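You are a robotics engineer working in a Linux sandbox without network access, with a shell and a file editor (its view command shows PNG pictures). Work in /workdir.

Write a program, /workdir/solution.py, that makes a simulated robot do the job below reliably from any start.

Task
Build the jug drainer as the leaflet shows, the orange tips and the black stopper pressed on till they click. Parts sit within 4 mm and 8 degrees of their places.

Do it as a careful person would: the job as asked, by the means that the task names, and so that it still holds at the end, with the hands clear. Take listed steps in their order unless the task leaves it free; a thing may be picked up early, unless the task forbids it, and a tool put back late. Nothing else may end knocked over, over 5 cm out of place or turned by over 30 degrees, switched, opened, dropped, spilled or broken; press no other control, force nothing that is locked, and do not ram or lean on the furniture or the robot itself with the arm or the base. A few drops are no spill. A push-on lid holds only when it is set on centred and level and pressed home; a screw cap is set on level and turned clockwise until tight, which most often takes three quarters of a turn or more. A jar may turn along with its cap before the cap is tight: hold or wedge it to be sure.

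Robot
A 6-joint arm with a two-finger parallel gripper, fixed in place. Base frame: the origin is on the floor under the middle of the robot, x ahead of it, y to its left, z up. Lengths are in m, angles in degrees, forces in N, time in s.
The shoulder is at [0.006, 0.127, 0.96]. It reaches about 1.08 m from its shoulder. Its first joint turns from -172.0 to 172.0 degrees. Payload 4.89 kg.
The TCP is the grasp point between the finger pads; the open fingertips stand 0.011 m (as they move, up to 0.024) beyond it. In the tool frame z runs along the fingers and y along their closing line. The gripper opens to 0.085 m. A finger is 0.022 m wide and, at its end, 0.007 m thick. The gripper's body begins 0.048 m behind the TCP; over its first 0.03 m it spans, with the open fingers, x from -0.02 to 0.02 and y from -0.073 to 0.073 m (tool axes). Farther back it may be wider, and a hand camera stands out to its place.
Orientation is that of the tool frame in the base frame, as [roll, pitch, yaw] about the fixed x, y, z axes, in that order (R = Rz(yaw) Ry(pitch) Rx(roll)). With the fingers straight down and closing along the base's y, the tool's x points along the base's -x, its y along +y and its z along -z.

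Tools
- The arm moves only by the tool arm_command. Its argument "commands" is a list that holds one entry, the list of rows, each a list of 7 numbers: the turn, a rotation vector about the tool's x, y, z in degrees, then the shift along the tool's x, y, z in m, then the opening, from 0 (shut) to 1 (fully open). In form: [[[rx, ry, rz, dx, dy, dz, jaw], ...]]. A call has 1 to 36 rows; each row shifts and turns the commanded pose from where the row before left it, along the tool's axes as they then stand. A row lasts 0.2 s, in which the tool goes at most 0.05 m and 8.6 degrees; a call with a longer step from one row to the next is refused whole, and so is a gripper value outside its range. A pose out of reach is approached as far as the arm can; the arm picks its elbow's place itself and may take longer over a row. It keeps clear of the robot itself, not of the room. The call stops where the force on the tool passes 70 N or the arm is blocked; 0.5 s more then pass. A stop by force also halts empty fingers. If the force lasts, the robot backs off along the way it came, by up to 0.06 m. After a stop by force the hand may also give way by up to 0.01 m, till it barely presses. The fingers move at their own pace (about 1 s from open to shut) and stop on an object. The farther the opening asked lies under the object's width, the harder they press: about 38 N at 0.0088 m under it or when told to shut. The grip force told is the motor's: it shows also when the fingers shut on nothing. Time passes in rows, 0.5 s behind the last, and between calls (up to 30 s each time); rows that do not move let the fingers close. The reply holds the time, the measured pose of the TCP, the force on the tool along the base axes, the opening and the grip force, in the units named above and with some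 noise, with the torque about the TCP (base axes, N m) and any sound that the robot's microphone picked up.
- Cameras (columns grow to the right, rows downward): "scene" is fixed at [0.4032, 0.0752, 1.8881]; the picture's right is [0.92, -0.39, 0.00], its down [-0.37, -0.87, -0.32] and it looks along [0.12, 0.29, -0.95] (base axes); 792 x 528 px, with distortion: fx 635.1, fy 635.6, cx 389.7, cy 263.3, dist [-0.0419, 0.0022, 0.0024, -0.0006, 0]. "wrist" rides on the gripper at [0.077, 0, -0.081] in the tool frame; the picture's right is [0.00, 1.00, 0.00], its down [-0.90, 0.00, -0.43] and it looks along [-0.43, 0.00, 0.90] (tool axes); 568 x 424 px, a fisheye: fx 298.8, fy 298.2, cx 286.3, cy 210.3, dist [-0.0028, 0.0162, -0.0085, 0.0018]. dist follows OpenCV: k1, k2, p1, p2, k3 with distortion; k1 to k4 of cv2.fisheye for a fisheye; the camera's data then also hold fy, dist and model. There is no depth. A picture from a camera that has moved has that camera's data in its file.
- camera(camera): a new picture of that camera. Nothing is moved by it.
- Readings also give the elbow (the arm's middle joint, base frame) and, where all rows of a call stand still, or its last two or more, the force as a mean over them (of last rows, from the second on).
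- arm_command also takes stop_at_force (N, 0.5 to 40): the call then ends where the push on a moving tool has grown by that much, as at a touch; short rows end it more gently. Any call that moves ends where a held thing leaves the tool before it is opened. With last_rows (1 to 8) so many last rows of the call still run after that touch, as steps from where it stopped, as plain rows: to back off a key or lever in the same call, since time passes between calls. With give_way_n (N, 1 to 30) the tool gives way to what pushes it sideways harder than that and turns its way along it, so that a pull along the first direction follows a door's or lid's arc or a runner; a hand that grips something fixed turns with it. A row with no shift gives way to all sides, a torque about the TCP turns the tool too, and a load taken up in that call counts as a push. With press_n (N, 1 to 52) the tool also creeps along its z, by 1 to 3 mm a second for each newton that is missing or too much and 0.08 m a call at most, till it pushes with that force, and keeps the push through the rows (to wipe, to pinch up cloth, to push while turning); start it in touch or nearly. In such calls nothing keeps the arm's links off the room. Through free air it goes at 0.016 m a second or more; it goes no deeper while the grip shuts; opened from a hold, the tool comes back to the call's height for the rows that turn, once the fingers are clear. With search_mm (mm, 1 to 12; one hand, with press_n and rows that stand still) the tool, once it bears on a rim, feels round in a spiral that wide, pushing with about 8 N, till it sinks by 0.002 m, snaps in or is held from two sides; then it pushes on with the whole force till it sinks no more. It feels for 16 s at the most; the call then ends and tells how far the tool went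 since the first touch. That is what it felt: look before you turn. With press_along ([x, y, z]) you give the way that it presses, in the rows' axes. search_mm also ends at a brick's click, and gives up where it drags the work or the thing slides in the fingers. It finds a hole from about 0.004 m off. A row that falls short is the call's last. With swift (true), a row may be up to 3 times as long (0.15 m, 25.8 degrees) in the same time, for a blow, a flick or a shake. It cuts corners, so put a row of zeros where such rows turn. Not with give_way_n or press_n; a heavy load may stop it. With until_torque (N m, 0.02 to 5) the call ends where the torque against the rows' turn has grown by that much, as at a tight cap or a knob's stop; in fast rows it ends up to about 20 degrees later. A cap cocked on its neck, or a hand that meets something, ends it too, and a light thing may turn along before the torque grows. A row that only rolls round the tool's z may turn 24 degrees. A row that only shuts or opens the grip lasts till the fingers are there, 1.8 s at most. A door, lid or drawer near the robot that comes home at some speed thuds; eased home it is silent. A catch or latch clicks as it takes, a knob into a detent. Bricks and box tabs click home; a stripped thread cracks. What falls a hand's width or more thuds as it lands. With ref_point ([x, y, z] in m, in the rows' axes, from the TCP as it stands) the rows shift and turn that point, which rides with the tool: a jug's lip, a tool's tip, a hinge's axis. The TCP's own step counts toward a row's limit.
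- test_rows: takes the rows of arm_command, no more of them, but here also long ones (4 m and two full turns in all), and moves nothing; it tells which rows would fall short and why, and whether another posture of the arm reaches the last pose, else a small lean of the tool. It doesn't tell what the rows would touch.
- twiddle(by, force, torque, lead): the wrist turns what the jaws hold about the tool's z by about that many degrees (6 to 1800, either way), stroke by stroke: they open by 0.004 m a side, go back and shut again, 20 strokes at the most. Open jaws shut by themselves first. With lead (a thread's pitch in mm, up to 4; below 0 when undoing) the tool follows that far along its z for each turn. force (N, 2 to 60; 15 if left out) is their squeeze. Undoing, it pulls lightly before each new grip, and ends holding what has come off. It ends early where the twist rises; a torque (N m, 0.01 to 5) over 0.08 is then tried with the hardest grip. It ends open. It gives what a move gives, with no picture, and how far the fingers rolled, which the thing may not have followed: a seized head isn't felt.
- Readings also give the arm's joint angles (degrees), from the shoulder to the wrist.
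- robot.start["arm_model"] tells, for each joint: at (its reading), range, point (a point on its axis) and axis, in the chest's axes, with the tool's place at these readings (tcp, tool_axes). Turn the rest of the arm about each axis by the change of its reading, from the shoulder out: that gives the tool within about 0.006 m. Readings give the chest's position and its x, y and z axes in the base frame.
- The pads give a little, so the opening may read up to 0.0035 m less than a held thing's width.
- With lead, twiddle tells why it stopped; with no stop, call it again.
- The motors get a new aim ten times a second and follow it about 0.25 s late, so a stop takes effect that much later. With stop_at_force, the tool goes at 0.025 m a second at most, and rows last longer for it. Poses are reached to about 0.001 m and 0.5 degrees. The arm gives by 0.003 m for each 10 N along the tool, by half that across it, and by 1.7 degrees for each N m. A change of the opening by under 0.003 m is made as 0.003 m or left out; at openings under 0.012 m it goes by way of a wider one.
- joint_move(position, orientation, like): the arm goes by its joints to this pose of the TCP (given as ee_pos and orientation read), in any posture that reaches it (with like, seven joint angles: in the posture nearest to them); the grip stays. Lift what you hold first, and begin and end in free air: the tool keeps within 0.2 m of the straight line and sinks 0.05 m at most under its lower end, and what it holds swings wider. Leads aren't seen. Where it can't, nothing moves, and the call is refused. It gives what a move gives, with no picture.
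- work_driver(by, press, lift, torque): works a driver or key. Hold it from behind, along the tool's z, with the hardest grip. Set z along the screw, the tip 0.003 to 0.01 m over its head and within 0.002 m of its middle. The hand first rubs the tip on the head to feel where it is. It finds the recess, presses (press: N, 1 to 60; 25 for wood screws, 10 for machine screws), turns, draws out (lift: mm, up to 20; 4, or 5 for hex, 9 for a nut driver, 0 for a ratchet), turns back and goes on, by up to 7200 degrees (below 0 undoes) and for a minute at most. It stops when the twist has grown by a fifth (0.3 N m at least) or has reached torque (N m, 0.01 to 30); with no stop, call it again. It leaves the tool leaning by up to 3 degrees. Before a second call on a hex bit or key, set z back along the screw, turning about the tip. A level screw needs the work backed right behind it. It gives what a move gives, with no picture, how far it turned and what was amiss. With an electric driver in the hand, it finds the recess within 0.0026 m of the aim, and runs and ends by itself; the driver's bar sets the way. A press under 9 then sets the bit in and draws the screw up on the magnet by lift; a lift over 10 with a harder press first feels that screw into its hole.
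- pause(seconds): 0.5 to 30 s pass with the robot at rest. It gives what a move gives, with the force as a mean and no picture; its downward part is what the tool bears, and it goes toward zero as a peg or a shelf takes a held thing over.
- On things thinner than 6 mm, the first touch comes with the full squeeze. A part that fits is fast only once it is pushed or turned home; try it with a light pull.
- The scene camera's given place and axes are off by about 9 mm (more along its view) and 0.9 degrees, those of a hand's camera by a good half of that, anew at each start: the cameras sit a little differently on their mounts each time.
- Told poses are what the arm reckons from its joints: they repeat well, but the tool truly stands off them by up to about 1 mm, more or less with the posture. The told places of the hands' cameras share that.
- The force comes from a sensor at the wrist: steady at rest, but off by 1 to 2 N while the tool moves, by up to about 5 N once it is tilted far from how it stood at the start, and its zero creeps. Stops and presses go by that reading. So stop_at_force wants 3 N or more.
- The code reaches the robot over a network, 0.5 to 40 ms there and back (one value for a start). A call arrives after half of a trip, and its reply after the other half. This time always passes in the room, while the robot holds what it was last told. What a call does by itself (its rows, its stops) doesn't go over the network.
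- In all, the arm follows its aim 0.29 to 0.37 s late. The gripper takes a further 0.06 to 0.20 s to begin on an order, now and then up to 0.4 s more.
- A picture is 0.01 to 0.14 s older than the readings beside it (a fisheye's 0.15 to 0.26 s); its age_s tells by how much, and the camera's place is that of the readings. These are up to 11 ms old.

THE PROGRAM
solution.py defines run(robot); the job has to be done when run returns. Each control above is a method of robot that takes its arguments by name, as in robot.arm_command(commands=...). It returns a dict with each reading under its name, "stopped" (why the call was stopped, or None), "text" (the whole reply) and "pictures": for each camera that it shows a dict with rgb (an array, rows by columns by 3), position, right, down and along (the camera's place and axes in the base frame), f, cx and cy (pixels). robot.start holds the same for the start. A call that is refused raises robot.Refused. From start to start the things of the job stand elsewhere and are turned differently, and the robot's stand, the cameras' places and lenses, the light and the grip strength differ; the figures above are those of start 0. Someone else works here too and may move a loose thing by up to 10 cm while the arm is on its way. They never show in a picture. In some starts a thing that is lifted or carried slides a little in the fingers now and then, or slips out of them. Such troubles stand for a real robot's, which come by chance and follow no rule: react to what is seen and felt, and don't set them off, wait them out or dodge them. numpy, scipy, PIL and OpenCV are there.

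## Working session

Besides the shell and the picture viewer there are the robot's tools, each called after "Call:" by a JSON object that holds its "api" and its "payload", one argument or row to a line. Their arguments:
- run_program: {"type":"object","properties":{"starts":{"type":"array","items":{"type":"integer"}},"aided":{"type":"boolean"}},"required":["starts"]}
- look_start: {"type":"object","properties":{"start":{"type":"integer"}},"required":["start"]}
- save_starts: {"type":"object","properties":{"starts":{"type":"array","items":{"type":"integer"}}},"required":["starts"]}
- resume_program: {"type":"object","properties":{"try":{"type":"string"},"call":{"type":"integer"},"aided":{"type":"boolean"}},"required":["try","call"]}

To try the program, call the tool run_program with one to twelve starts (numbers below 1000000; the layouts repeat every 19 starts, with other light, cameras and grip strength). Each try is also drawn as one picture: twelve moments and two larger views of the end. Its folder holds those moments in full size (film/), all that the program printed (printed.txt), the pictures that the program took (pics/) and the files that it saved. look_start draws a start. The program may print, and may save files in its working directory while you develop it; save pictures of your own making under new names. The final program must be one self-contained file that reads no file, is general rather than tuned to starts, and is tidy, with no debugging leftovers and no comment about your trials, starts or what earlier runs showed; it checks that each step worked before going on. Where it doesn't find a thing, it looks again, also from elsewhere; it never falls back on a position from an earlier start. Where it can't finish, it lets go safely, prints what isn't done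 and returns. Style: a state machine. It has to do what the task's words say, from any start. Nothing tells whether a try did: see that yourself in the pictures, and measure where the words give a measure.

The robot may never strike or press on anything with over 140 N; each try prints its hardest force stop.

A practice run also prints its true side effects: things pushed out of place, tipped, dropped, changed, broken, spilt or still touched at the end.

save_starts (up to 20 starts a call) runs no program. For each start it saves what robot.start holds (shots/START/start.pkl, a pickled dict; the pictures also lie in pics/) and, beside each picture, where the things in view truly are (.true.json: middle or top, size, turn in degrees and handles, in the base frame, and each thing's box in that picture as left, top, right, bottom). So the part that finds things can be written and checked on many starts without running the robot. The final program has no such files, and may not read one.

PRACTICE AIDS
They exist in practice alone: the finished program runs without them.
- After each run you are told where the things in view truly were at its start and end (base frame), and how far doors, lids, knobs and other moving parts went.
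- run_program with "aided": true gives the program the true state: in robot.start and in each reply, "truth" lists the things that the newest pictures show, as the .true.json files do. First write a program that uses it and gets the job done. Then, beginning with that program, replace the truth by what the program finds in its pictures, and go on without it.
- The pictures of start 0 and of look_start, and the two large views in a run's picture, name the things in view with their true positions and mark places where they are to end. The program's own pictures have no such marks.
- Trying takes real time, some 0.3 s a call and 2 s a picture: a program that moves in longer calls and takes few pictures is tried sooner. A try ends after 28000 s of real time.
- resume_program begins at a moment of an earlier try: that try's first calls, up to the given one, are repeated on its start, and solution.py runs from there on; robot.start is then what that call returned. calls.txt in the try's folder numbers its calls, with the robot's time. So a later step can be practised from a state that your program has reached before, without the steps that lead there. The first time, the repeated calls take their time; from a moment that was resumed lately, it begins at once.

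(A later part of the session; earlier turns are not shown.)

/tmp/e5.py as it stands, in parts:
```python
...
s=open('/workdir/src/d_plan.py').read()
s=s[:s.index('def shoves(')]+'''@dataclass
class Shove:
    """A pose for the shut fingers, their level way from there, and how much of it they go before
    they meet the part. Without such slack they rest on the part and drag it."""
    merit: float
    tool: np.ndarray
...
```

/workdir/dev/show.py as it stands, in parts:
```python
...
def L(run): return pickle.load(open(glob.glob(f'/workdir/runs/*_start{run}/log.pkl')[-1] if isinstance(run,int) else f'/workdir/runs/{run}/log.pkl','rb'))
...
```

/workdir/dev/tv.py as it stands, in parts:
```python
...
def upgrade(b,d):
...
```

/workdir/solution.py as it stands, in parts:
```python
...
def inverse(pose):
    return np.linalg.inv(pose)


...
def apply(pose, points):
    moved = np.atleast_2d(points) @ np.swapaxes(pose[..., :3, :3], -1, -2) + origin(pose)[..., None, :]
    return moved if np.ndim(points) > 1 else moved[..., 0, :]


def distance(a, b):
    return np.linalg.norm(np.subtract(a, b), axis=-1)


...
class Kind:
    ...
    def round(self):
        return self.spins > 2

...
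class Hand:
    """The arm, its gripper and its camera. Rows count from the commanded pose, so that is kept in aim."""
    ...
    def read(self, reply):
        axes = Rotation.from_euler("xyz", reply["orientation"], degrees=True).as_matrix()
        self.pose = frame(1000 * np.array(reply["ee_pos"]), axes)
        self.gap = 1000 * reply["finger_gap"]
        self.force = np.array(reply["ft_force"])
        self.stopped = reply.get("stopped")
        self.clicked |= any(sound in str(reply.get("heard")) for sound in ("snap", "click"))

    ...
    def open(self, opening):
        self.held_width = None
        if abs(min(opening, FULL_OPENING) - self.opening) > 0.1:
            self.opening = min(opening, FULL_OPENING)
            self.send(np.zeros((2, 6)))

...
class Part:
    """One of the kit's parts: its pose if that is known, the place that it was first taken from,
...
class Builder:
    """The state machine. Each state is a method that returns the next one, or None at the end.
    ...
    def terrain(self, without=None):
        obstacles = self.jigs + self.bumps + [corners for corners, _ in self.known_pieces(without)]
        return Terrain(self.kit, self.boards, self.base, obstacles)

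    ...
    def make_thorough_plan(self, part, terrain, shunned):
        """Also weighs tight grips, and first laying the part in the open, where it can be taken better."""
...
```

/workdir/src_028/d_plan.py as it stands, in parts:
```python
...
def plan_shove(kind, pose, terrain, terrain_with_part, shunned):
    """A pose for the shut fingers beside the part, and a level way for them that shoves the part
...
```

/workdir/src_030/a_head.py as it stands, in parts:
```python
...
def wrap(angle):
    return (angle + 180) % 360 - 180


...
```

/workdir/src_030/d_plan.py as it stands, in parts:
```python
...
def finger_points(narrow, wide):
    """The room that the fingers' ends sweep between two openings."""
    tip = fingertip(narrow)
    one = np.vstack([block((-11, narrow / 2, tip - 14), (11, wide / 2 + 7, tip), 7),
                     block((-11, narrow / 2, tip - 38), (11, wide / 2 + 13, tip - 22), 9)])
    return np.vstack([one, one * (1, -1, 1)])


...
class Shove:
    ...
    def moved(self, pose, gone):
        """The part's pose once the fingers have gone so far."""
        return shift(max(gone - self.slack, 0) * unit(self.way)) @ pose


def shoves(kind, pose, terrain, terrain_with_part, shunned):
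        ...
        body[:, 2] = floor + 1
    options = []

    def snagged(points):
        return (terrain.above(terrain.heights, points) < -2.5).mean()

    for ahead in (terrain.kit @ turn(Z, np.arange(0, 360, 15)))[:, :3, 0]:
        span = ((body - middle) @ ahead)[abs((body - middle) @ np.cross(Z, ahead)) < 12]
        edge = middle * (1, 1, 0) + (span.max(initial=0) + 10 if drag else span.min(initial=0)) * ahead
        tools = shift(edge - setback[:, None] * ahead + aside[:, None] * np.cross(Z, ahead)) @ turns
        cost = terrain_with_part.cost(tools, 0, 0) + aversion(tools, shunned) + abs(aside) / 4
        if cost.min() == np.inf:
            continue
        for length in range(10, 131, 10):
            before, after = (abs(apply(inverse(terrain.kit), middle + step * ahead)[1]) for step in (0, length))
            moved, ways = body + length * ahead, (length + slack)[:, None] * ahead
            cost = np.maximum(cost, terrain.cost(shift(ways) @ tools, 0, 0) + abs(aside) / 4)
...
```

Call:
{"api": "resume_program", "payload": {
  "try": "029_start102",
  "call": 839,
  "aided": true
}}

```text
start 102: the program ran to its end; ended at 1804 s after 68 calls; force stops 0; side effects: none; picture: runs/031_start102/film.png
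truly, at the start (base frame, m): jug drainer base middle [0.397, 0.456, 0.732], turned -45.0 degrees; jug post middle [0.125, 0.803, 0.794], turned -132.0 degrees; splash collar middle [0.078, 0.751, 0.724], turned -132.0 degrees; lid hoop middle [0.594, 0.156, 0.764], turned 135.0 degrees; jug post middle [0.189, 0.745, 0.794], turned -132.0 degrees; splash collar middle [0.142, 0.693, 0.724], turned -132.0 degrees; lid hoop middle [0.552, 0.198, 0.764], turned 135.0 degrees; jug post middle [0.253, 0.688, 0.794], turned -132.0 degrees; splash collar middle [0.206, 0.636, 0.724], turned -132.0 degrees; lid hoop middle [0.509, 0.241, 0.764], turned 135.0 degrees; drain disc middle [0.751, 0.06, 0.723], turned 88.0 degrees; spoon holder middle [0.592, 0.307, 0.754], turned 45.0 degrees; holder divider middle [0.657, 0.243, 0.764], turned 135.0 degrees; post tip middle [0.029, 0.696, 0.73], turned -132.0 degrees; post tip middle [0.093, 0.638, 0.73], turned -132.0 degrees; post tip middle [0.157, 0.581, 0.73], turned -132.0 degrees
truly, at the end (base frame, m): jug drainer base middle [0.397, 0.456, 0.732], turned -45.0 degrees; jug post middle [0.345, 0.57, 0.805], turned -135.0 degrees; splash collar middle [0.345, 0.569, 0.759], turned -142.0 degrees; lid hoop middle [0.301, 0.474, 0.775], turned 135.0 degrees; jug post middle [0.428, 0.487, 0.805], turned -141.0 degrees; splash collar middle [0.429, 0.487, 0.759], turned -144.0 degrees; lid hoop middle [0.273, 0.503, 0.775], turned 135.0 degrees; jug post middle [0.512, 0.404, 0.805], turned -165.0 degrees; splash collar middle [0.512, 0.404, 0.759], turned -145.0 degrees; lid hoop middle [0.248, 0.528, 0.776], turned 135.0 degrees; drain disc middle [0.35, 0.426, 0.743], turned 116.0 degrees; spoon holder middle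 [0.413, 0.364, 0.765], turned 135.0 degrees; holder divider middle [0.453, 0.404, 0.732], turned -28.0 degrees; post tip middle [0.38, 0.583, 0.742], turned 50.0 degrees; post tip middle [0.428, 0.487, 0.881], turned -138.0 degrees; post tip middle [0.512, 0.404, 0.881], turned -143.0 degrees
Not done: divider 1, orange tip 3
```

```bash
cd /workdir; grep -v "lag\|cpu" runs/031_start102/o.txt | sed -E "s/stopped in row ([0-9]+): the force on the tool changed.*got/TOUCH \1/; s/'press_along': \[[^]]*\]//" | cut -c1-200 | head -40
```

```text
LOCATE call 839 t=0 divider 0
   [78.   3.4 22. ] tilt 88 ERR [-0.2 -1.1  0.6] true tilt 90 seat None
PICK call 847 t=1632 divider 0
SHOVE call 847 t=1632 divider 0
   > 851 {'stop_at_force': 4} {'stopped': "TOUCH 14"} [0.8, -3.5, 3.1] z 755.7
   > 853 {'press_n': 5, } {} [-1.2, 0.9, 5.9] z 755.3
INSPECT call 855 t=1670 divider 0
CHOOSE call 863 t=1685 divider 0
LOCATE call 863 t=1685 divider 0
   [117.6   3.4  22. ] tilt 88 ERR [ 28.8 -29.1   0.6] true tilt 90 seat None
SEEK call 871 t=1702 divider 0
   [77.7  4.2 22.1] tilt 90 ERR [ 1.1 -0.3  0.7] true tilt 90 seat None
CHOOSE call 882 t=1720 divider 0
LOCATE call 882 t=1720 divider 0
   [76.7  3.3 22. ] tilt 89 ERR [-0.2 -0.2  0.6] true tilt 90 seat None
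PICK call 890 t=1736 divider 0
SHOVE call 890 t=1736 divider 0
   > 894 {'stop_at_force': 4} {'stopped': "TOUCH 14"} [0.8, -1.2, 2.3] z 756.8
   > 896 {'press_n': 5, } {} [-2.3, 0.3, 4.6] z 755.2
INSPECT call 898 t=1784 divider 0
CHOOSE call 906 t=1800 divider 0
GIVE_UP call 906 t=1800 divider 0
```

```bash
cd /workdir; export OMP_NUM_THREADS=1 OPENBLAS_NUM_THREADS=1; sed -i 's/(span.max(initial=0) + 10 if drag else/(span.max(initial=0) + 2 if drag else/' src/d_plan.py; cat > dev/t78.py <<'E'
exec(open('/workdir/dev/tv.py').read())
name,c=sys.argv[1],int(sys.argv[2])
log=L(name);l=[l for l in log if l['tag']=='state' and l['name']=='shove' and l['call']>=c][0]
b=Builder.__new__(Builder);b.hand=Hand.__new__(Hand);upgrade(b,l['snap']);b.shunned=[];p=b.part
t=time.time();s=b.plan_shove()
if s:
    f=apply(s.tool,finger_points(0,0));low=f[f[:,2]<f[:,2].min()+.5]
    q=b.make_thorough_plan(Part(p.kind,s.moved(p.pose,distance(s.way,0))),b.terrain(without=p),[])
    print(name,s.way@b.kit[:3,:3],'lowest in part',apply(inverse(p.pose),low).mean(0),q and q.cost,time.time()-t)
else: print(name,None)
E
python3 dev/t78.py 031_start102 847 & python3 dev/t78.py 026_start84 609; wait; dev/mk.sh final; awk 'length>120' solution.py; python3 -m pyflakes solution.py 2>&1 | head; wc -l solution.py
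```

```text
026_start84 [ 25.98 -15.     0.  ] lowest in part [-3.76  4.35 83.92] 9.335444186571047 9.213116645812988
031_start102 [40.  0.  0.] lowest in part [-4.49  1.93 84.81] 7.080342484227245 10.330374479293823
python3.13: No module named pyflakes
1828 solution.py
```

```bash
cd /workdir; cp -r src src_032; python3 - <<'E'
import ast,builtins,re
s=open('solution.py').read();t=ast.parse(s)
stored={n.id for n in ast.walk(t) if isinstance(n,ast.Name) and not isinstance(n.ctx,ast.Load)}|{n.name for n in ast.walk(t) if isinstance(n,(ast.FunctionDef,ast.ClassDef))}|{n.arg for n in ast.walk(t) if isinstance(n,ast.arg)}|{(a.asname or a.name) for n in ast.walk(t) if isinstance(n,(ast.Import,ast.ImportFrom)) for a in n.names}
print('undefined',{n.id for n in ast.walk(t) if isinstance(n,ast.Name)}-stored-set(dir(builtins)))
for n in ast.walk(t):
    if isinstance(n,(ast.FunctionDef,ast.ClassDef)) and len(re.findall(r'\b%s\b'%n.name,s))<2: print('unused',n.name)
for n in t.body:
    if isinstance(n,ast.Assign):
        for x in ast.walk(n.targets[0]):
            if isinstance(x,ast.Name) and len(re.findall(r'\b%s\b'%x.id,s))<2: print('unused',x.id)
meth={n.name for n in ast.walk(t) if isinstance(n,ast.FunctionDef)}|{n.attr for n in ast.walk(t) if isinstance(n,ast.Attribute) and isinstance(n.ctx,ast.Store)}|stored
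print('self attrs',{n.attr for n in ast.walk(t) if isinstance(n,ast.Attribute) and isinstance(n.value,ast.Name) and n.value.id in('self','hand','plan','kind','part','terrain','option')}-meth)
print(re.findall(r'.*(?:print\(|open\(\W*[\'"]|truth|pickle).*',s))
E
grep -n -B3 -A3 "^# ------" solution.py | grep -A6 -B6 "the hand" | head -20; diff src_028/f_job.py src/f_job.py | head -120
```

```text
undefined set()
unused wrap
self attrs set()
['            print("The jug drainer is built.")', '        print("Not done:", ", ".join(f"{kind.name} {seat + 1}" for kind, seat in self.open_steps()))']
944-@dataclass
945-class Plan:
--
1071-            options.append(Shove(merit, tools[number], ways[number], slack[number]))
1072-    return sorted(options, key=lambda option: -option.merit)
1073-
1074:# ---------------------------------------------------------------- the hand
1075-
1076-class Slipped(Exception):
1077-    """The held part has left the fingers."""
--
1199-        return Picture(shot, self.mount, self.white, self.pose, self.gap)
1200-
120,121c120,122
<     def look_at(self, target, reach, heading=0, lean=0, side=0):
<         """Takes a picture of a point from about this distance and direction, as near as the arm can get."""
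---
>     def look_at(self, target, reach, heading=0, lean=0, side=0, stray=None):
>         """Takes a picture of a point from about this distance and direction, as near as the arm can get.
>         Given a stray part, it prefers a view in which nothing hides that."""
128a130,132
>         if stray:
>             points = apply(stray.pose, stray.kind.surface[::11])
>             cost += 4 * ramp(self.terrain(without=stray).hidden(points, apply(poses, CAMERA)), 0.15, 0.8)
137c141
<     def look_closely(self, part):
---
>     def look_closely(self, part, stray=None):
139,140c143
<         reach = 170 + part.kind.radius
<         pictures = [self.look_at(part.middle, reach, lean=15, side=side) for side in (-18, 18)]
---
>         views = [(15, -18), (15, 18)]
143,144c146,147
<             pictures.append(self.look_at(part.middle, reach, lean=abs(across) - 8, side=np.sign(across) * along))
<         return pictures
---
>             views.append((abs(across) - 8, np.sign(across) * along))
>         return [self.look_at(part.middle, 170 + part.kind.radius, 0, lean, side, stray) for lean, side in views]
252,253c255,257
<         pictures = self.look_closely(part)
<         for seat in self.open_seats_near(part.middle, 12):
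---
>         seats = self.open_seats_near(part.middle, 12)
>         pictures = self.look_closely(part, stray=None if seats or part.source is None else part)
>         for seat in seats:
349c353
<         if plan is None or plan.cost > 18 and self.plan_to_shove():
---
>         if plan is None or plan.cost > max(18, 13 + self.attempts) and self.plan_shove():
517,518c521,532
<     def plan_to_shove(self):
<         return plan_shove(self.kind, self.part.pose, self.terrain(without=self.part), self.terrain(), self.shunned)
---
>     def plan_shove(self):
>         """Of promising shoves that end apart, the one after which the part is best taken; or None."""
>         part, terrain, rated, ends = self.part, self.terrain(without=self.part), [], []
>         for option in shoves(part.kind, part.pose, terrain, self.terrain(), self.shunned):
>             moved = Part(part.kind, option.moved(part.pose, distance(option.way, 0)))
>             if len(ends) < 12 and all(distance(moved.middle, end) > 9 for end in ends):
>                 sequel = self.make_thorough_plan(moved, terrain, [])
>                 rated.append((option.merit - (min(sequel.cost, 25) if sequel else 35), option))
>                 ends.append(moved.middle)
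>                 if sequel and sequel.cost < 9:
>                     break
>         return best(rated)[1]
521,522c535,536
<         """Shoves a part that the fingers cannot get round to where they can."""
<         hand, part, plan = self.hand, self.part, self.plan_to_shove()
---
>         """Shoves or drags a part that the fingers cannot get round to where they can."""
>         hand, part, plan = self.hand, self.part, self.plan_shove()
527,528c541
<         tool, way = plan
<         self.shunned.append(tool)
---
>         self.shunned.append(plan.tool)
530,532c543,545
<         hand.travel(shift(30 * Z) @ tool, self.terrain(), margin=25)
<         if hand.move(shift(-5 * Z) @ tool, 3, touch=4):
<             if origin(hand.pose)[2] > origin(tool)[2] + 10:
---
>         hand.travel(shift(30 * Z) @ plan.tool, self.terrain(), margin=25)
>         if hand.move(shift((-5 if plan.slack else -10) * Z) @ plan.tool, 3, touch=4):
>             if origin(hand.pose)[2] > origin(plan.tool)[2] + 10:
534c547
<             hand.rise(1)
---
>             hand.rise(1 if plan.slack else 0)
536,537c549,552
<         hand.move(shift(way) @ hand.aim, 5, touch=6)
<         gone = (origin(hand.aim) - start) * (1, 1, 0)
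---
>         if plan.slack:
>             hand.move(shift(plan.way) @ hand.aim, 5, touch=6)
>         else:
>             hand.press(5, plan.way)
539,540c554,555
<         part.pose = shift(gone - unit(gone) * min(12, distance(gone, 0))) @ part.pose
<         hand.move(shift(50 * Z - 6 * unit(way)) @ hand.aim, 15)
---
>         part.pose = plan.moved(part.pose, distance(origin(hand.aim), start))
>         hand.move(shift(50 * Z - 0.4 * plan.slack * unit(plan.way)) @ hand.aim, 15)
```

Call:
{"api": "run_program", "payload": {
  "starts": [104,105,106,107,108,109,110],
  "aided": false
}}

```text
start 104: the program ran to its end; ended at 1129 s after 589 calls; force stops 0; side effects: none; picture: runs/032_start104/film.png
truly, at the start (base frame, m): jug drainer base middle [0.502, 0.573, 0.732], turned -45.0 degrees; jug post middle [0.215, 0.912, 0.794], turned -137.0 degrees; splash collar middle [0.164, 0.864, 0.724], turned -137.0 degrees; lid hoop middle [0.692, 0.253, 0.764], turned 138.0 degrees; jug post middle [0.274, 0.85, 0.794], turned -137.0 degrees; splash collar middle [0.223, 0.802, 0.724], turned -137.0 degrees; lid hoop middle [0.647, 0.293, 0.764], turned 138.0 degrees; jug post middle [0.333, 0.787, 0.794], turned -137.0 degrees; splash collar middle [0.282, 0.739, 0.724], turned -137.0 degrees; lid hoop middle [0.603, 0.333, 0.764], turned 138.0 degrees; drain disc middle [0.937, 0.192, 0.723], turned -165.0 degrees; spoon holder middle [0.683, 0.404, 0.754], turned 48.0 degrees; holder divider middle [0.75, 0.343, 0.764], turned 138.0 degrees; post tip middle [0.11, 0.814, 0.73], turned -137.0 degrees; post tip middle [0.169, 0.751, 0.73], turned -137.0 degrees; post tip middle [0.228, 0.688, 0.73], turned -137.0 degrees
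truly, at the end (base frame, m): jug drainer base middle [0.502, 0.572, 0.732], turned -45.0 degrees; jug post middle [0.45, 0.688, 0.805], turned -135.0 degrees; splash collar middle [0.45, 0.687, 0.759], turned -148.0 degrees; lid hoop middle [0.407, 0.592, 0.775], turned 135.0 degrees; jug post middle [0.534, 0.604, 0.805], turned -144.0 degrees; splash collar middle [0.534, 0.604, 0.759], turned -153.0 degrees; lid hoop middle [0.379, 0.619, 0.776], turned 135.0 degrees; jug post middle [0.618, 0.521, 0.805], turned -132.0 degrees; splash collar middle [0.618, 0.521, 0.759], turned -152.0 degrees; lid hoop middle [0.354, 0.643, 0.775], turned 135.0 degrees; drain disc middle [0.456, 0.543, 0.743], turned -109.0 degrees; spoon holder middle [0.517, 0.48, 0.765], turned 135.0 degrees; holder divider middle [0.517, 0.48, 0.779], turned 135.0 degrees; post tip middle [0.45, 0.688, 0.881], turned -139.0 degrees; post tip middle [0.534, 0.604, 0.881], turned -148.0 degrees; post tip middle [0.618, 0.521, 0.881], turned -138.0 degrees
The jug drainer is built.

start 105: the program ran to its end; ended at 1183 s after 635 calls; force stops 0; side effects: none; picture: runs/032_start105/film.png
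truly, at the start (base frame, m): jug drainer base middle [0.531, 0.38, 0.732], turned -43.0 degrees; jug post middle [0.262, 0.724, 0.794], turned -130.0 degrees; splash collar middle [0.217, 0.67, 0.724], turned -130.0 degrees; lid hoop middle [0.735, 0.085, 0.764], turned 135.0 degrees; jug post middle [0.328, 0.669, 0.794], turned -130.0 degrees; splash collar middle [0.283, 0.615, 0.724], turned -130.0 degrees; lid hoop middle [0.693, 0.127, 0.764], turned 135.0 degrees; jug post middle [0.394, 0.614, 0.794], turned -130.0 degrees; splash collar middle [0.349, 0.56, 0.724], turned -130.0 degrees; lid hoop middle [0.651, 0.17, 0.764], turned 135.0 degrees; drain disc middle [0.763, 0.046, 0.732], turned -37.0 degrees; spoon holder middle [0.734, 0.236, 0.754], turned 45.0 degrees; holder divider middle [0.798, 0.172, 0.764], turned 135.0 degrees; post tip middle [0.17, 0.614, 0.73], turned -130.0 degrees; post tip middle [0.236, 0.558, 0.73], turned -130.0 degrees; post tip middle [0.302, 0.503, 0.73], turned -130.0 degrees
truly, at the end (base frame, m): jug drainer base middle [0.531, 0.38, 0.732], turned -43.0 degrees; jug post middle [0.475, 0.493, 0.805], turned -131.0 degrees; splash collar middle [0.476, 0.493, 0.759], turned -136.0 degrees; lid hoop middle [0.435, 0.396, 0.775], turned 137.0 degrees; jug post middle [0.561, 0.412, 0.805], turned -136.0 degrees; splash collar middle [0.562, 0.413, 0.759], turned -135.0 degrees; lid hoop middle [0.408, 0.421, 0.775], turned 137.0 degrees; jug post middle [0.648, 0.332, 0.805], turned -147.0 degrees; splash collar middle [0.648, 0.332, 0.759], turned -133.0 degrees; lid hoop middle [0.381, 0.447, 0.775], turned 137.0 degrees; drain disc middle [0.485, 0.348, 0.743], turned -41.0 degrees; spoon holder middle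 [0.549, 0.289, 0.765], turned 137.0 degrees; holder divider middle [0.55, 0.289, 0.779], turned 137.0 degrees; post tip middle [0.475, 0.493, 0.881], turned -135.0 degrees; post tip middle [0.561, 0.413, 0.881], turned -133.0 degrees; post tip middle [0.648, 0.332, 0.881], turned -143.0 degrees
The jug drainer is built.

start 106: the program ran to its end; ended at 979 s after 539 calls; force stops 0; side effects: none; picture: runs/032_start106/film.png
truly, at the start (base frame, m): jug drainer base middle [0.432, 0.446, 0.732], turned -48.0 degrees; jug post middle [0.179, 0.797, 0.794], turned -140.0 degrees; splash collar middle [0.125, 0.752, 0.724], turned -140.0 degrees; lid hoop middle [0.647, 0.154, 0.764], turned 137.0 degrees; jug post middle [0.234, 0.731, 0.794], turned -140.0 degrees; splash collar middle [0.181, 0.686, 0.724], turned -140.0 degrees; lid hoop middle [0.603, 0.195, 0.764], turned 137.0 degrees; jug post middle [0.289, 0.665, 0.794], turned -140.0 degrees; splash collar middle [0.236, 0.62, 0.724], turned -140.0 degrees; lid hoop middle [0.56, 0.236, 0.764], turned 137.0 degrees; drain disc middle [0.834, 0.059, 0.723], turned 157.0 degrees; spoon holder middle [0.641, 0.305, 0.754], turned 47.0 degrees; holder divider middle [0.707, 0.243, 0.764], turned 137.0 degrees; post tip middle [0.069, 0.704, 0.73], turned -140.0 degrees; post tip middle [0.124, 0.638, 0.73], turned -140.0 degrees; post tip middle [0.179, 0.572, 0.73], turned -140.0 degrees
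truly, at the end (base frame, m): jug drainer base middle [0.432, 0.446, 0.732], turned -48.0 degrees; jug post middle [0.385, 0.563, 0.805], turned -139.0 degrees; splash collar middle [0.385, 0.563, 0.759], turned -140.0 degrees; lid hoop middle [0.337, 0.47, 0.775], turned 132.0 degrees; jug post middle [0.465, 0.476, 0.805], turned -155.0 degrees; splash collar middle [0.465, 0.476, 0.759], turned -151.0 degrees; lid hoop middle [0.312, 0.497, 0.775], turned 132.0 degrees; jug post middle [0.544, 0.389, 0.805], turned -153.0 degrees; splash collar middle [0.544, 0.389, 0.759], turned -146.0 degrees; lid hoop middle [0.287, 0.524, 0.775], turned 132.0 degrees; drain disc middle [0.383, 0.418, 0.743], turned 134.0 degrees; spoon holder middle [0.443, 0.354, 0.765], turned 133.0 degrees; holder divider middle [0.443, 0.354, 0.779], turned 133.0 degrees; post tip middle [0.385, 0.563, 0.881], turned -149.0 degrees; post tip middle [0.465, 0.476, 0.881], turned -151.0 degrees; post tip middle [0.544, 0.389, 0.881], turned -150.0 degrees
The jug drainer is built.

start 107: the program ran to its end; ended at 945 s after 506 calls; force stops 0; side effects: none; picture: runs/032_start107/film.png
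truly, at the start (base frame, m): jug drainer base middle [0.569, 0.49, 0.732], turned -44.0 degrees; jug post middle [0.301, 0.838, 0.794], turned -136.0 degrees; splash collar middle [0.25, 0.79, 0.724], turned -136.0 degrees; lid hoop middle [0.771, 0.191, 0.764], turned 135.0 degrees; jug post middle [0.36, 0.776, 0.794], turned -136.0 degrees; splash collar middle [0.31, 0.728, 0.724], turned -136.0 degrees; lid hoop middle [0.728, 0.233, 0.764], turned 135.0 degrees; jug post middle [0.42, 0.714, 0.794], turned -136.0 degrees; splash collar middle [0.369, 0.666, 0.724], turned -136.0 degrees; lid hoop middle [0.686, 0.276, 0.764], turned 135.0 degrees; drain disc middle [0.942, 0.176, 0.727], turned 162.0 degrees; spoon holder middle [0.769, 0.342, 0.754], turned 45.0 degrees; holder divider middle [0.833, 0.278, 0.764], turned 135.0 degrees; post tip middle [0.197, 0.739, 0.73], turned -136.0 degrees; post tip middle [0.256, 0.677, 0.73], turned -136.0 degrees; post tip middle [0.315, 0.614, 0.73], turned -136.0 degrees
truly, at the end (base frame, m): jug drainer base middle [0.569, 0.49, 0.732], turned -44.0 degrees; jug post middle [0.515, 0.604, 0.805], turned -146.0 degrees; splash collar middle [0.516, 0.604, 0.759], turned -145.0 degrees; lid hoop middle [0.473, 0.507, 0.775], turned 136.0 degrees; jug post middle [0.6, 0.523, 0.805], turned -141.0 degrees; splash collar middle [0.6, 0.522, 0.759], turned -144.0 degrees; lid hoop middle [0.446, 0.532, 0.775], turned 136.0 degrees; jug post middle [0.686, 0.441, 0.805], turned -147.0 degrees; splash collar middle [0.686, 0.441, 0.759], turned -139.0 degrees; lid hoop middle [0.42, 0.558, 0.775], turned 136.0 degrees; drain disc middle [0.523, 0.459, 0.743], turned -76.0 degrees; spoon holder middle [0.587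, 0.398, 0.765], turned 137.0 degrees; holder divider middle [0.587, 0.398, 0.779], turned 137.0 degrees; post tip middle [0.515, 0.604, 0.881], turned -146.0 degrees; post tip middle [0.6, 0.523, 0.881], turned -146.0 degrees; post tip middle [0.686, 0.441, 0.881], turned -149.0 degrees
The jug drainer is built.

start 108: the program ran to its end; ended at 1191 s after 620 calls; force stops 0; side effects: none; picture: runs/032_start108/film.png
truly, at the start (base frame, m): jug drainer base middle [0.502, 0.431, 0.732], turned -45.0 degrees; jug post middle [0.228, 0.775, 0.794], turned -142.0 degrees; splash collar middle [0.173, 0.732, 0.724], turned -142.0 degrees; lid hoop middle [0.7, 0.12, 0.764], turned 135.0 degrees; jug post middle [0.281, 0.708, 0.794], turned -142.0 degrees; splash collar middle [0.226, 0.664, 0.724], turned -142.0 degrees; lid hoop middle [0.658, 0.163, 0.764], turned 135.0 degrees; jug post middle [0.335, 0.64, 0.794], turned -142.0 degrees; splash collar middle [0.28, 0.597, 0.724], turned -142.0 degrees; lid hoop middle [0.615, 0.205, 0.764], turned 135.0 degrees; drain disc middle [0.717, -0.012, 0.723], turned -107.0 degrees; spoon holder middle [0.699, 0.272, 0.754], turned 45.0 degrees; holder divider middle [0.763, 0.208, 0.764], turned 135.0 degrees; post tip middle [0.115, 0.686, 0.73], turned -142.0 degrees; post tip middle [0.168, 0.619, 0.73], turned -142.0 degrees; post tip middle [0.222, 0.551, 0.73], turned -142.0 degrees
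truly, at the end (base frame, m): jug drainer base middle [0.502, 0.431, 0.732], turned -45.0 degrees; jug post middle [0.45, 0.547, 0.805], turned -157.0 degrees; splash collar middle [0.45, 0.547, 0.759], turned -135.0 degrees; lid hoop middle [0.406, 0.451, 0.775], turned 135.0 degrees; jug post middle [0.534, 0.463, 0.805], turned -151.0 degrees; splash collar middle [0.534, 0.463, 0.759], turned -152.0 degrees; lid hoop middle [0.38, 0.477, 0.775], turned 135.0 degrees; jug post middle [0.617, 0.38, 0.805], turned 120.0 degrees; splash collar middle [0.617, 0.381, 0.759], turned -149.0 degrees; lid hoop middle [0.356, 0.501, 0.775], turned 135.0 degrees; drain disc middle [0.455, 0.402, 0.743], turned -106.0 degrees; spoon holder middle [0.518, 0.34, 0.765], turned 135.0 degrees; holder divider middle [0.517, 0.339, 0.779], turned 135.0 degrees; post tip middle [0.45, 0.547, 0.881], turned -156.0 degrees; post tip middle [0.534, 0.463, 0.881], turned -154.0 degrees; post tip middle [0.617, 0.38, 0.881], turned -150.0 degrees
The jug drainer is built.

start 109: the program ran to its end; ended at 1040 s after 570 calls; force stops 0; side effects: none; picture: runs/032_start109/film.png
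truly, at the start (base frame, m): jug drainer base middle [0.467, 0.454, 0.732], turned -47.0 degrees; jug post middle [0.187, 0.806, 0.794], turned -134.0 degrees; splash collar middle [0.138, 0.755, 0.724], turned -134.0 degrees; lid hoop middle [0.665, 0.156, 0.764], turned 135.0 degrees; jug post middle [0.248, 0.746, 0.794], turned -134.0 degrees; splash collar middle [0.2, 0.696, 0.724], turned -134.0 degrees; lid hoop middle [0.622, 0.198, 0.764], turned 135.0 degrees; jug post middle [0.31, 0.686, 0.794], turned -134.0 degrees; splash collar middle [0.261, 0.636, 0.724], turned -134.0 degrees; lid hoop middle [0.58, 0.241, 0.764], turned 135.0 degrees; drain disc middle [0.687, 0.038, 0.728], turned 101.0 degrees; spoon holder middle [0.663, 0.307, 0.754], turned 45.0 degrees; holder divider middle [0.727, 0.243, 0.764], turned 135.0 degrees; post tip middle [0.086, 0.702, 0.73], turned -134.0 degrees; post tip middle [0.148, 0.642, 0.73], turned -134.0 degrees; post tip middle [0.21, 0.583, 0.73], turned -134.0 degrees
truly, at the end (base frame, m): jug drainer base middle [0.467, 0.454, 0.732], turned -47.0 degrees; jug post middle [0.42, 0.571, 0.805], turned -134.0 degrees; splash collar middle [0.42, 0.572, 0.759], turned -137.0 degrees; lid hoop middle [0.372, 0.477, 0.775], turned 133.0 degrees; jug post middle [0.5, 0.485, 0.805], turned -140.0 degrees; splash collar middle [0.5, 0.485, 0.759], turned -158.0 degrees; lid hoop middle [0.347, 0.505, 0.775], turned 133.0 degrees; jug post middle [0.58, 0.397, 0.805], turned -133.0 degrees; splash collar middle [0.58, 0.397, 0.759], turned -146.0 degrees; lid hoop middle [0.323, 0.532, 0.775], turned 133.0 degrees; drain disc middle [0.42, 0.427, 0.743], turned 72.0 degrees; spoon holder middle [0.479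, 0.362, 0.765], turned 133.0 degrees; holder divider middle [0.478, 0.362, 0.779], turned 133.0 degrees; post tip middle [0.42, 0.571, 0.881], turned -131.0 degrees; post tip middle [0.5, 0.485, 0.881], turned -137.0 degrees; post tip middle [0.58, 0.397, 0.881], turned -142.0 degrees
The jug drainer is built.

start 110: the program ran to its end; ended at 937 s after 507 calls; force stops 0; side effects: none; picture: runs/032_start110/film.png
truly, at the start (base frame, m): jug drainer base middle [0.335, 0.478, 0.732], turned -40.0 degrees; jug post middle [0.072, 0.868, 0.794], turned -134.0 degrees; splash collar middle [0.023, 0.818, 0.724], turned -134.0 degrees; lid hoop middle [0.559, 0.191, 0.764], turned 135.0 degrees; jug post middle [0.134, 0.808, 0.794], turned -134.0 degrees; splash collar middle [0.085, 0.758, 0.724], turned -134.0 degrees; lid hoop middle [0.516, 0.233, 0.764], turned 135.0 degrees; jug post middle [0.195, 0.747, 0.794], turned -134.0 degrees; splash collar middle [0.146, 0.697, 0.724], turned -134.0 degrees; lid hoop middle [0.474, 0.276, 0.764], turned 135.0 degrees; drain disc middle [0.627, 0.196, 0.732], turned -51.0 degrees; spoon holder middle [0.557, 0.342, 0.754], turned 45.0 degrees; holder divider middle [0.621, 0.278, 0.764], turned 135.0 degrees; post tip middle [-0.028, 0.765, 0.73], turned -134.0 degrees; post tip middle [0.033, 0.705, 0.73], turned -134.0 degrees; post tip middle [0.094, 0.645, 0.73], turned -134.0 degrees
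truly, at the end (base frame, m): jug drainer base middle [0.335, 0.478, 0.732], turned -40.0 degrees; jug post middle [0.274, 0.588, 0.805], turned -146.0 degrees; splash collar middle [0.274, 0.588, 0.759], turned -133.0 degrees; lid hoop middle [0.238, 0.489, 0.775], turned 140.0 degrees; jug post middle [0.364, 0.512, 0.805], turned -146.0 degrees; splash collar middle [0.364, 0.512, 0.759], turned -139.0 degrees; lid hoop middle [0.209, 0.513, 0.775], turned 140.0 degrees; jug post middle [0.454, 0.436, 0.805], turned -142.0 degrees; splash collar middle [0.454, 0.436, 0.759], turned -145.0 degrees; lid hoop middle [0.182, 0.536, 0.775], turned 140.0 degrees; drain disc middle [0.291, 0.444, 0.743], turned -39.0 degrees; spoon holder middle [0.358, 0.387, 0.765], turned -40.0 degrees; holder divider middle [0.359, 0.387, 0.779], turned 140.0 degrees; post tip middle [0.274, 0.588, 0.881], turned -150.0 degrees; post tip middle [0.364, 0.512, 0.881], turned -148.0 degrees; post tip middle [0.454, 0.436, 0.881], turned -149.0 degrees
The jug drainer is built.
```

```bash
cd /workdir; cmp solution.py runs/032_start104/solution.py && echo "solution.py = file of run 032"; export OMP_NUM_THREADS=1; cat > dev/check.py <<'E'
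import re,sys,glob,json,numpy as np,cv2
ims=[]
for d in sys.argv[1:]:
    f=sorted(glob.glob(f'/workdir/runs/{d}/pics/*_wrist.png'),key=lambda p:int(p.split('/')[-1].split('_')[0]))
    im=cv2.imread(f[-1]);cv2.putText(im,d,(5,410),0,.7,(0,0,255),2);ims.append(im)
    c=open(f'/workdir/runs/{d}/calls.txt').read()
    print(d,'pauses (= slips recovered):',len(re.findall('pause',c)),'| calls',len(c.splitlines()))
while len(ims)%3: ims.append(ims[0]*0)
cv2.imwrite('/workdir/view/a.png',np.vstack([np.hstack(ims[i:i+3]) for i in range(0,len(ims),3)]))
E
python3 dev/check.py $(ls runs | grep ^032_); cat runs/032_start104/printed.txt | cut -c1-200; ls runs/032_start104; python3 - <<'E'
import numpy as np
# true end places from the reply: base x,y,yaw; posts; hoops; disc; holder; divider (mm)
D={104:((502,572),[(450,688),(534,604),(618,521)],[(354,643),(379,619),(407,592)],(456,543),(517,480),(517,480)),
105:((531,380),[(475,493),(561,412),(648,332)],[(381,447),(408,421),(435,396)],(485,348),(549,289),(550,289)),
106:((432,446),[(385,563),(465,476),(544,389)],[(287,524),(312,497),(337,470)],(383,418),(443,354),(443,354)),
107:((569,490),[(515,604),(600,523),(686,441)],[(420,558),(446,532),(473,507)],(523,459),(587,398),(587,398)),
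108:((502,431),[(450,547),(534,463),(617,380)],[(356,501),(380,477),(406,451)],(455,402),(518,340),(517,339)),
109:((467,454),[(420,571),(500,485),(580,397)],[(323,532),(347,505),(372,477)],(420,427),(479,362),(478,362)),
110:((335,478),[(274,588),(364,512),(454,436)],[(182,536),(209,513),(238,489)],(291,444),(358,387),(359,387))}
S=np.array([(-118,45),(0,45),(118,45),(-155,-54),(-118,-54),(-81,-54),(-12,-54),(76,-54),(76,-54)])
for k,(b,P,H,*r) in D.items():
    v=np.subtract(P[2],P[0]);a=np.arctan2(v[1],v[0]);R=np.array([[np.cos(a),-np.sin(a)],[np.sin(a),np.cos(a)]])
    print(k,np.linalg.norm((np.array(P+H+r)-b)@R-S,axis=1).round(1))
E
```

```text
solution.py = file of run 032
032_start104 pauses (= slips recovered): 0 | calls 589
032_start105 pauses (= slips recovered): 0 | calls 635
032_start106 pauses (= slips recovered): 0 | calls 539
032_start107 pauses (= slips recovered): 0 | calls 506
032_start108 pauses (= slips recovered): 3 | calls 620
032_start109 pauses (= slips recovered): 0 | calls 570
032_start110 pauses (= slips recovered): 0 | calls 507
The jug drainer is built.
calls.txt
film
film.png
pics
printed.txt
solution.py
104 [0.9 0.3 0.6 0.  2.4 1.3 1.  0.8 0.8]
105 [0.4 1.1 0.6 1.  0.2 0.4 0.8 0.9 0.3]
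106 [0.8 0.4 0.9 0.6 0.6 0.8 1.1 0.7 0.7]
107 [0.4 0.4 0.6 0.5 0.5 0.2 0.2 0.5 0.5]
108 [0.8 0.3 0.7 2.3 0.8 1.1 0.8 1.  0.6]
109 [0.4 0.6 0.6 0.8 0.8 0.4 1.1 0.6 0.9]
110 [0.5 0.4 0.3 0.8 1.  0.3 0.5 0.7 1. ]
```

View /workdir/view/a.png

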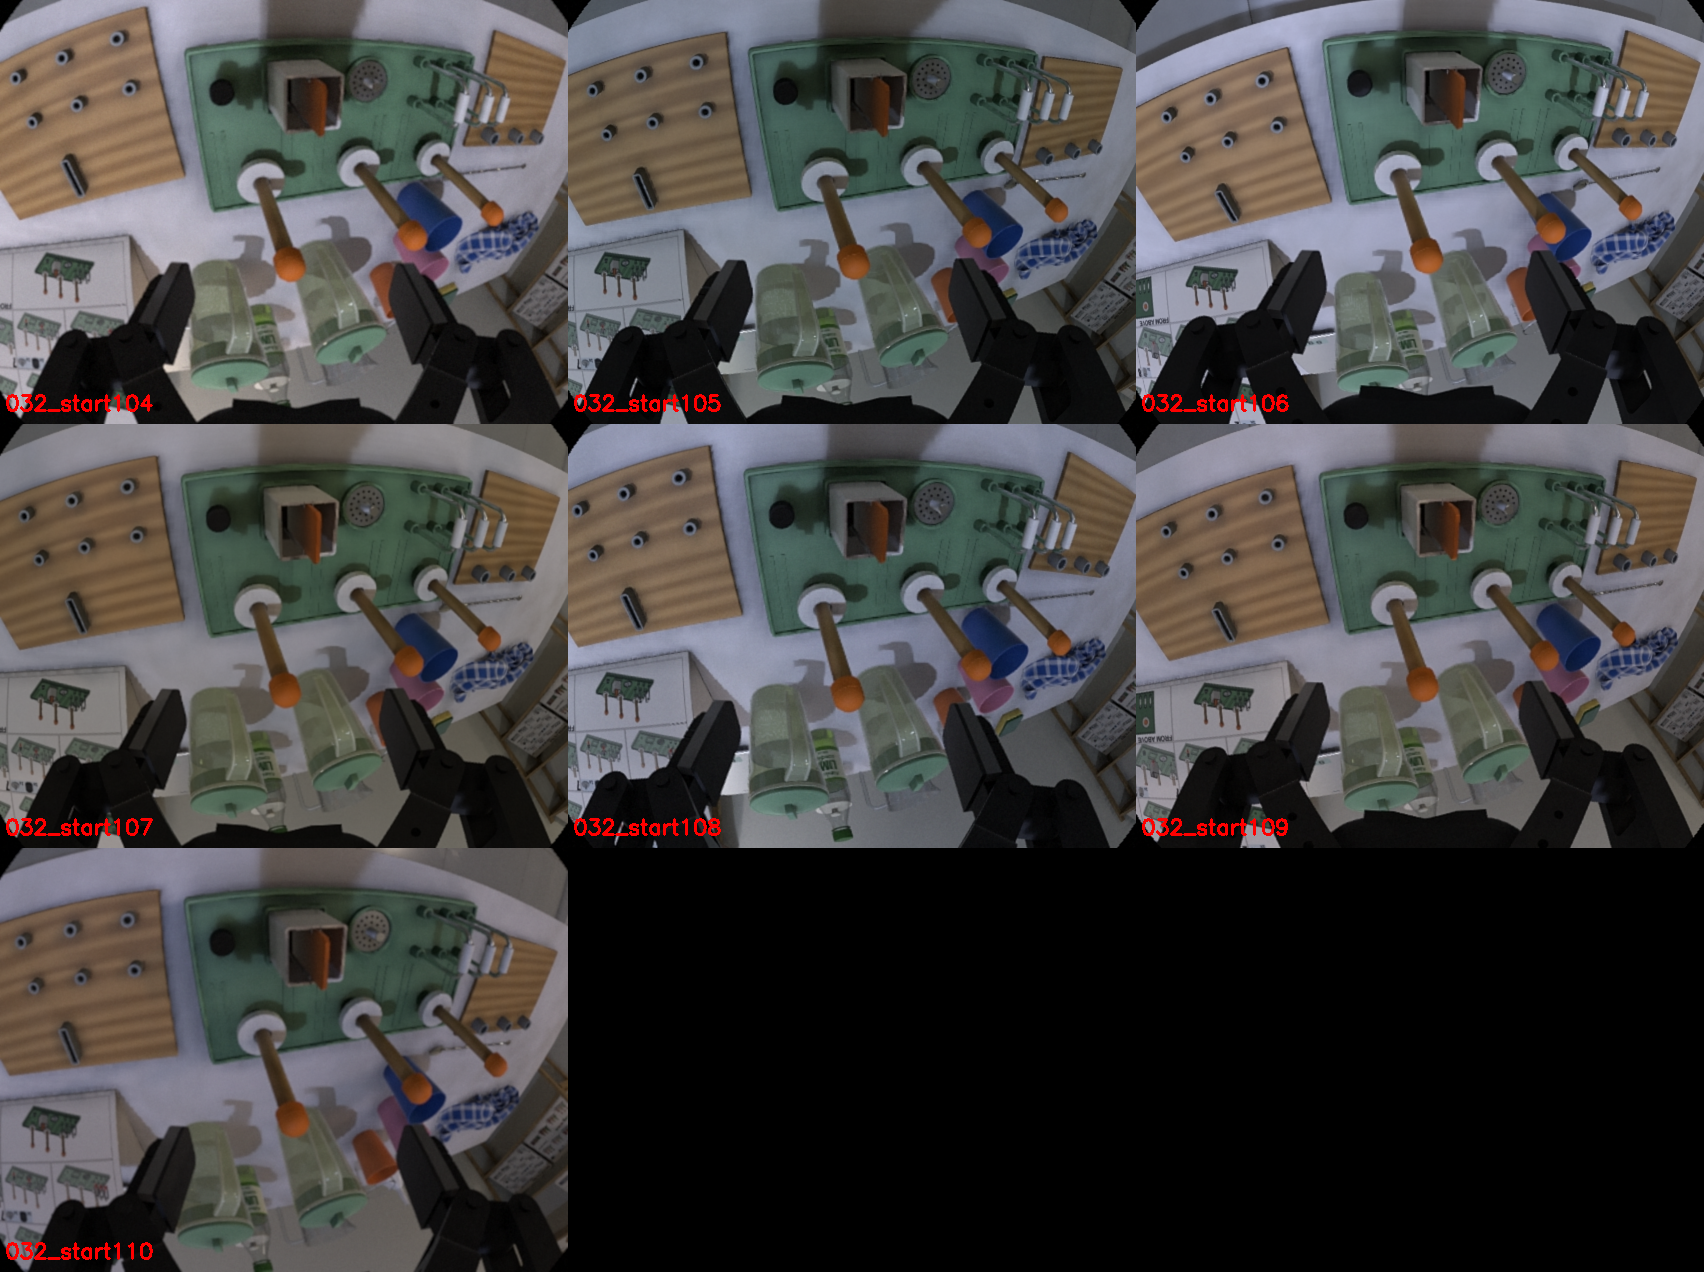

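```bash
cd /workdir; ls runs | tail -12; wc -l solution.py; grep -n "def wrap\|wrap(" solution.py; grep -n "open(\|pickle\|truth\|imwrite\|np.load\|np.save" solution.py | head
```

```text
029_start101
029_start102
029_start103
030_start102
031_start102
032_start104
032_start105
032_start106
032_start107
032_start108
032_start109
032_start110
1828 solution.py
82:def wrap(angle):
1172:    def open(self, opening):
1180:        self.open(0)
1339:        self.hand.open(FULL_OPENING)
1564:        hand.open(plan.opening)
1666:        self.hand.open(self.plan.opening)
1677:        hand.open(0)
1743:        hand.open(0)
1770:        self.hand.open(self.plan.opening)
1823:            self.hand.open(FULL_OPENING)
```

```bash
cd /workdir; grep -n "#" solution.py | head -150; sed -n 1,60p solution.py
```

```text
18:# ---------------------------------------------------------------- poses
100:# ---------------------------------------------------------------- the kit
167:    seats: list = ()                  # its places in the base's frame, in the order in which they are filled
168:    entry: float = 0                  # how far over its seat it begins to engage
169:    let_go: float = 0                 # how far over its seat the fingers let go of it
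170:    clicks: bool = False              # it has to be pressed on
171:    holds: list = ()                  # grips by which it can be built in
172:    makeshifts: list = ()             # grips that serve only to move it
173:    thin: bool = False                # lying flat, it is too low to be shoved from behind
174:    wobbles: bool = False             # it can roll and twist between the pads
175:    rests: list = ()                  # tilts at which it rests on level ground
176:    topples_upright: tuple = ()       # tilts from which it comes to stand when it is let go
177:    jig: list = ()                    # the stand that it is laid out in
178:    spins: int = 24                   # in how many turns about its z it looks the same
179:    reversible: bool = False          # it is the same upside down
180:    fits_upside_down: bool = False    # it goes into its seat the wrong way up, too
182:    holes: tuple = None               # the number, radius and height of its ring of holes
183:    checked_above: float = -np.inf    # the height from which it shows when it is built in
184:    hidden_below: float = -np.inf     # the height from which its outline counts
185:    least_score: float = 0.45         # how well a picture has to match it
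364:# ---------------------------------------------------------------- pictures
469:# ---------------------------------------------------------------- finding and fitting
795:# ---------------------------------------------------------------- room to move
942:# ---------------------------------------------------------------- grips
1074:# ---------------------------------------------------------------- the hand
1202:# ---------------------------------------------------------------- the job
1259:    # ------------------------------------------------------------ what is known
1319:    # ------------------------------------------------------------ looking
1363:    # ------------------------------------------------------------ states: finding the kit
1429:    # ------------------------------------------------------------ states: building in one part
1713:    # ------------------------------------------------------------ states: trouble and the end
"""Builds the jug drainer, step by step as its leaflet shows.

Lengths are in mm and angles in degrees. A pose is a 4 x 4 matrix, in the robot's base frame
unless it is said otherwise; most functions also take whole stacks of poses.
"""
from copy import deepcopy
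from dataclasses import dataclass, replace
from functools import cached_property
from itertools import product

import cv2
import numpy as np
from scipy.spatial.transform import Rotation

X, Y, Z = np.eye(3)


# ---------------------------------------------------------------- poses

def unit(v):
    return v / (np.linalg.norm(v, axis=-1, keepdims=True) + 1e-12)


def shift(offset):
    offset = np.asarray(offset, float)
    pose = np.tile(np.eye(4), offset.shape[:-1] + (1, 1))
    pose[..., :3, 3] = offset
    return pose


def turn(axis, angle=1.0):
    """The turn about an axis through the origin; without an angle, by a rotation vector."""
    vector = np.asarray(axis, float) * np.asarray(angle, float)[..., None]
    pose = shift(np.zeros(vector.shape))
    matrices = Rotation.from_rotvec(vector.reshape(-1, 3), degrees=True).as_matrix()
    pose[..., :3, :3] = matrices.reshape(vector.shape + (3,))
    return pose


def frame(origin, axes):
    """The pose with this origin whose axes are the columns of a nearly orthogonal matrix."""
    pose = shift(origin)
    pose[:3, :3] = Rotation.from_matrix(axes).as_matrix()
    return pose


def nudge(steps):
    """Poses from six numbers each: a shift and a rotation vector."""
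    return shift(steps[..., :3]) @ turn(steps[..., 3:])


def inverse(pose):
    return np.linalg.inv(pose)


def origin(pose):
    return pose[..., :3, 3]


def apply(pose, points):
```

```bash
cd /workdir; cp solution.py /tmp/sol_032.py; sed -n 76,98p solution.py; sed -n 1068,1078p solution.py; cat dev/mk.sh; python3 - <<'E'
import ast,re,collections
s=open('solution.py').read()
t=ast.parse(s)
names=[]
for n in ast.walk(t):
    if isinstance(n,(ast.FunctionDef,ast.ClassDef)): names.append(n.name)
for n in t.body:
    if isinstance(n,ast.Assign):
        for x in ast.walk(n.targets[0]):
            if isinstance(x,ast.Name): names.append(x.id)
used=collections.Counter()
for n in ast.walk(t):
    if isinstance(n,ast.Name) and isinstance(n.ctx,ast.Load): used[n.id]+=1
    if isinstance(n,ast.Attribute) and isinstance(n.ctx,ast.Load): used[n.attr]+=1
print([n for n in names if not used[n]])
st={n.attr for n in ast.walk(t) if isinstance(n,ast.Attribute) and isinstance(n.ctx,ast.Store)}
print([a for a in st if not used[a]])
E
```

```text
def bearing(v):
    return np.degrees(np.arctan2(v[..., 1], v[..., 0]))


def wrap(angle):
    return (angle + 180) % 360 - 180


def grid(*axes):
    """All combinations of the given values, one in each row."""
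    return np.stack(np.meshgrid(*axes, indexing="ij"), -1).reshape(-1, len(axes)).astype(float)


def best(pairs):
    """Of (score, thing) pairs, the one with the highest score."""
    return max(pairs, key=lambda pair: pair[0], default=(-np.inf, None))


def ramp(value, zero, one):
    return np.clip((value - zero) / (one - zero), 0, 1)

            crowding = (terrain.above(terrain.heights, around) < 0).mean()
            number = cost.argmin()
            merit = -cost[number] - 40 * crowding - 60 * jam - length / 100 - 9 * (length < 20)
            options.append(Shove(merit, tools[number], ways[number], slack[number]))
    return sorted(options, key=lambda option: -option.merit)

# ---------------------------------------------------------------- the hand

class Slipped(Exception):
    """The held part has left the fingers."""

#!/bin/bash
cd /workdir; cat src/[a-x]_*.py > solution.py
[ "$1" = final ] && exit
cat dev/y_dev.py >> solution.py
[ -n "$1" ] && cat "$1" >> solution.py
python -c "import solution"
['wrap', '__init__', '__init__', '__init__', '__init__']
[]
```

```bash
cd /workdir; python3 - <<'E'
p='src/a_head.py'
s=open(p).read()
old='def wrap(angle):\n    return (angle + 180) % 360 - 180\n\n\n'
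assert s.count(old)==1
open(p,'w').write(s.replace(old,''))
p='src/d_plan.py'
s=open(p).read()
open(p,'w').write(s.rstrip('\n')+'\n\n\n')
E
dev/mk.sh final; diff /tmp/sol_032.py solution.py; python3 -c "import solution; print('ok')"
```

```text
82,85d81
< def wrap(angle):
<     return (angle + 180) % 360 - 180
< 
< 
1072a1069
> 
ok
```

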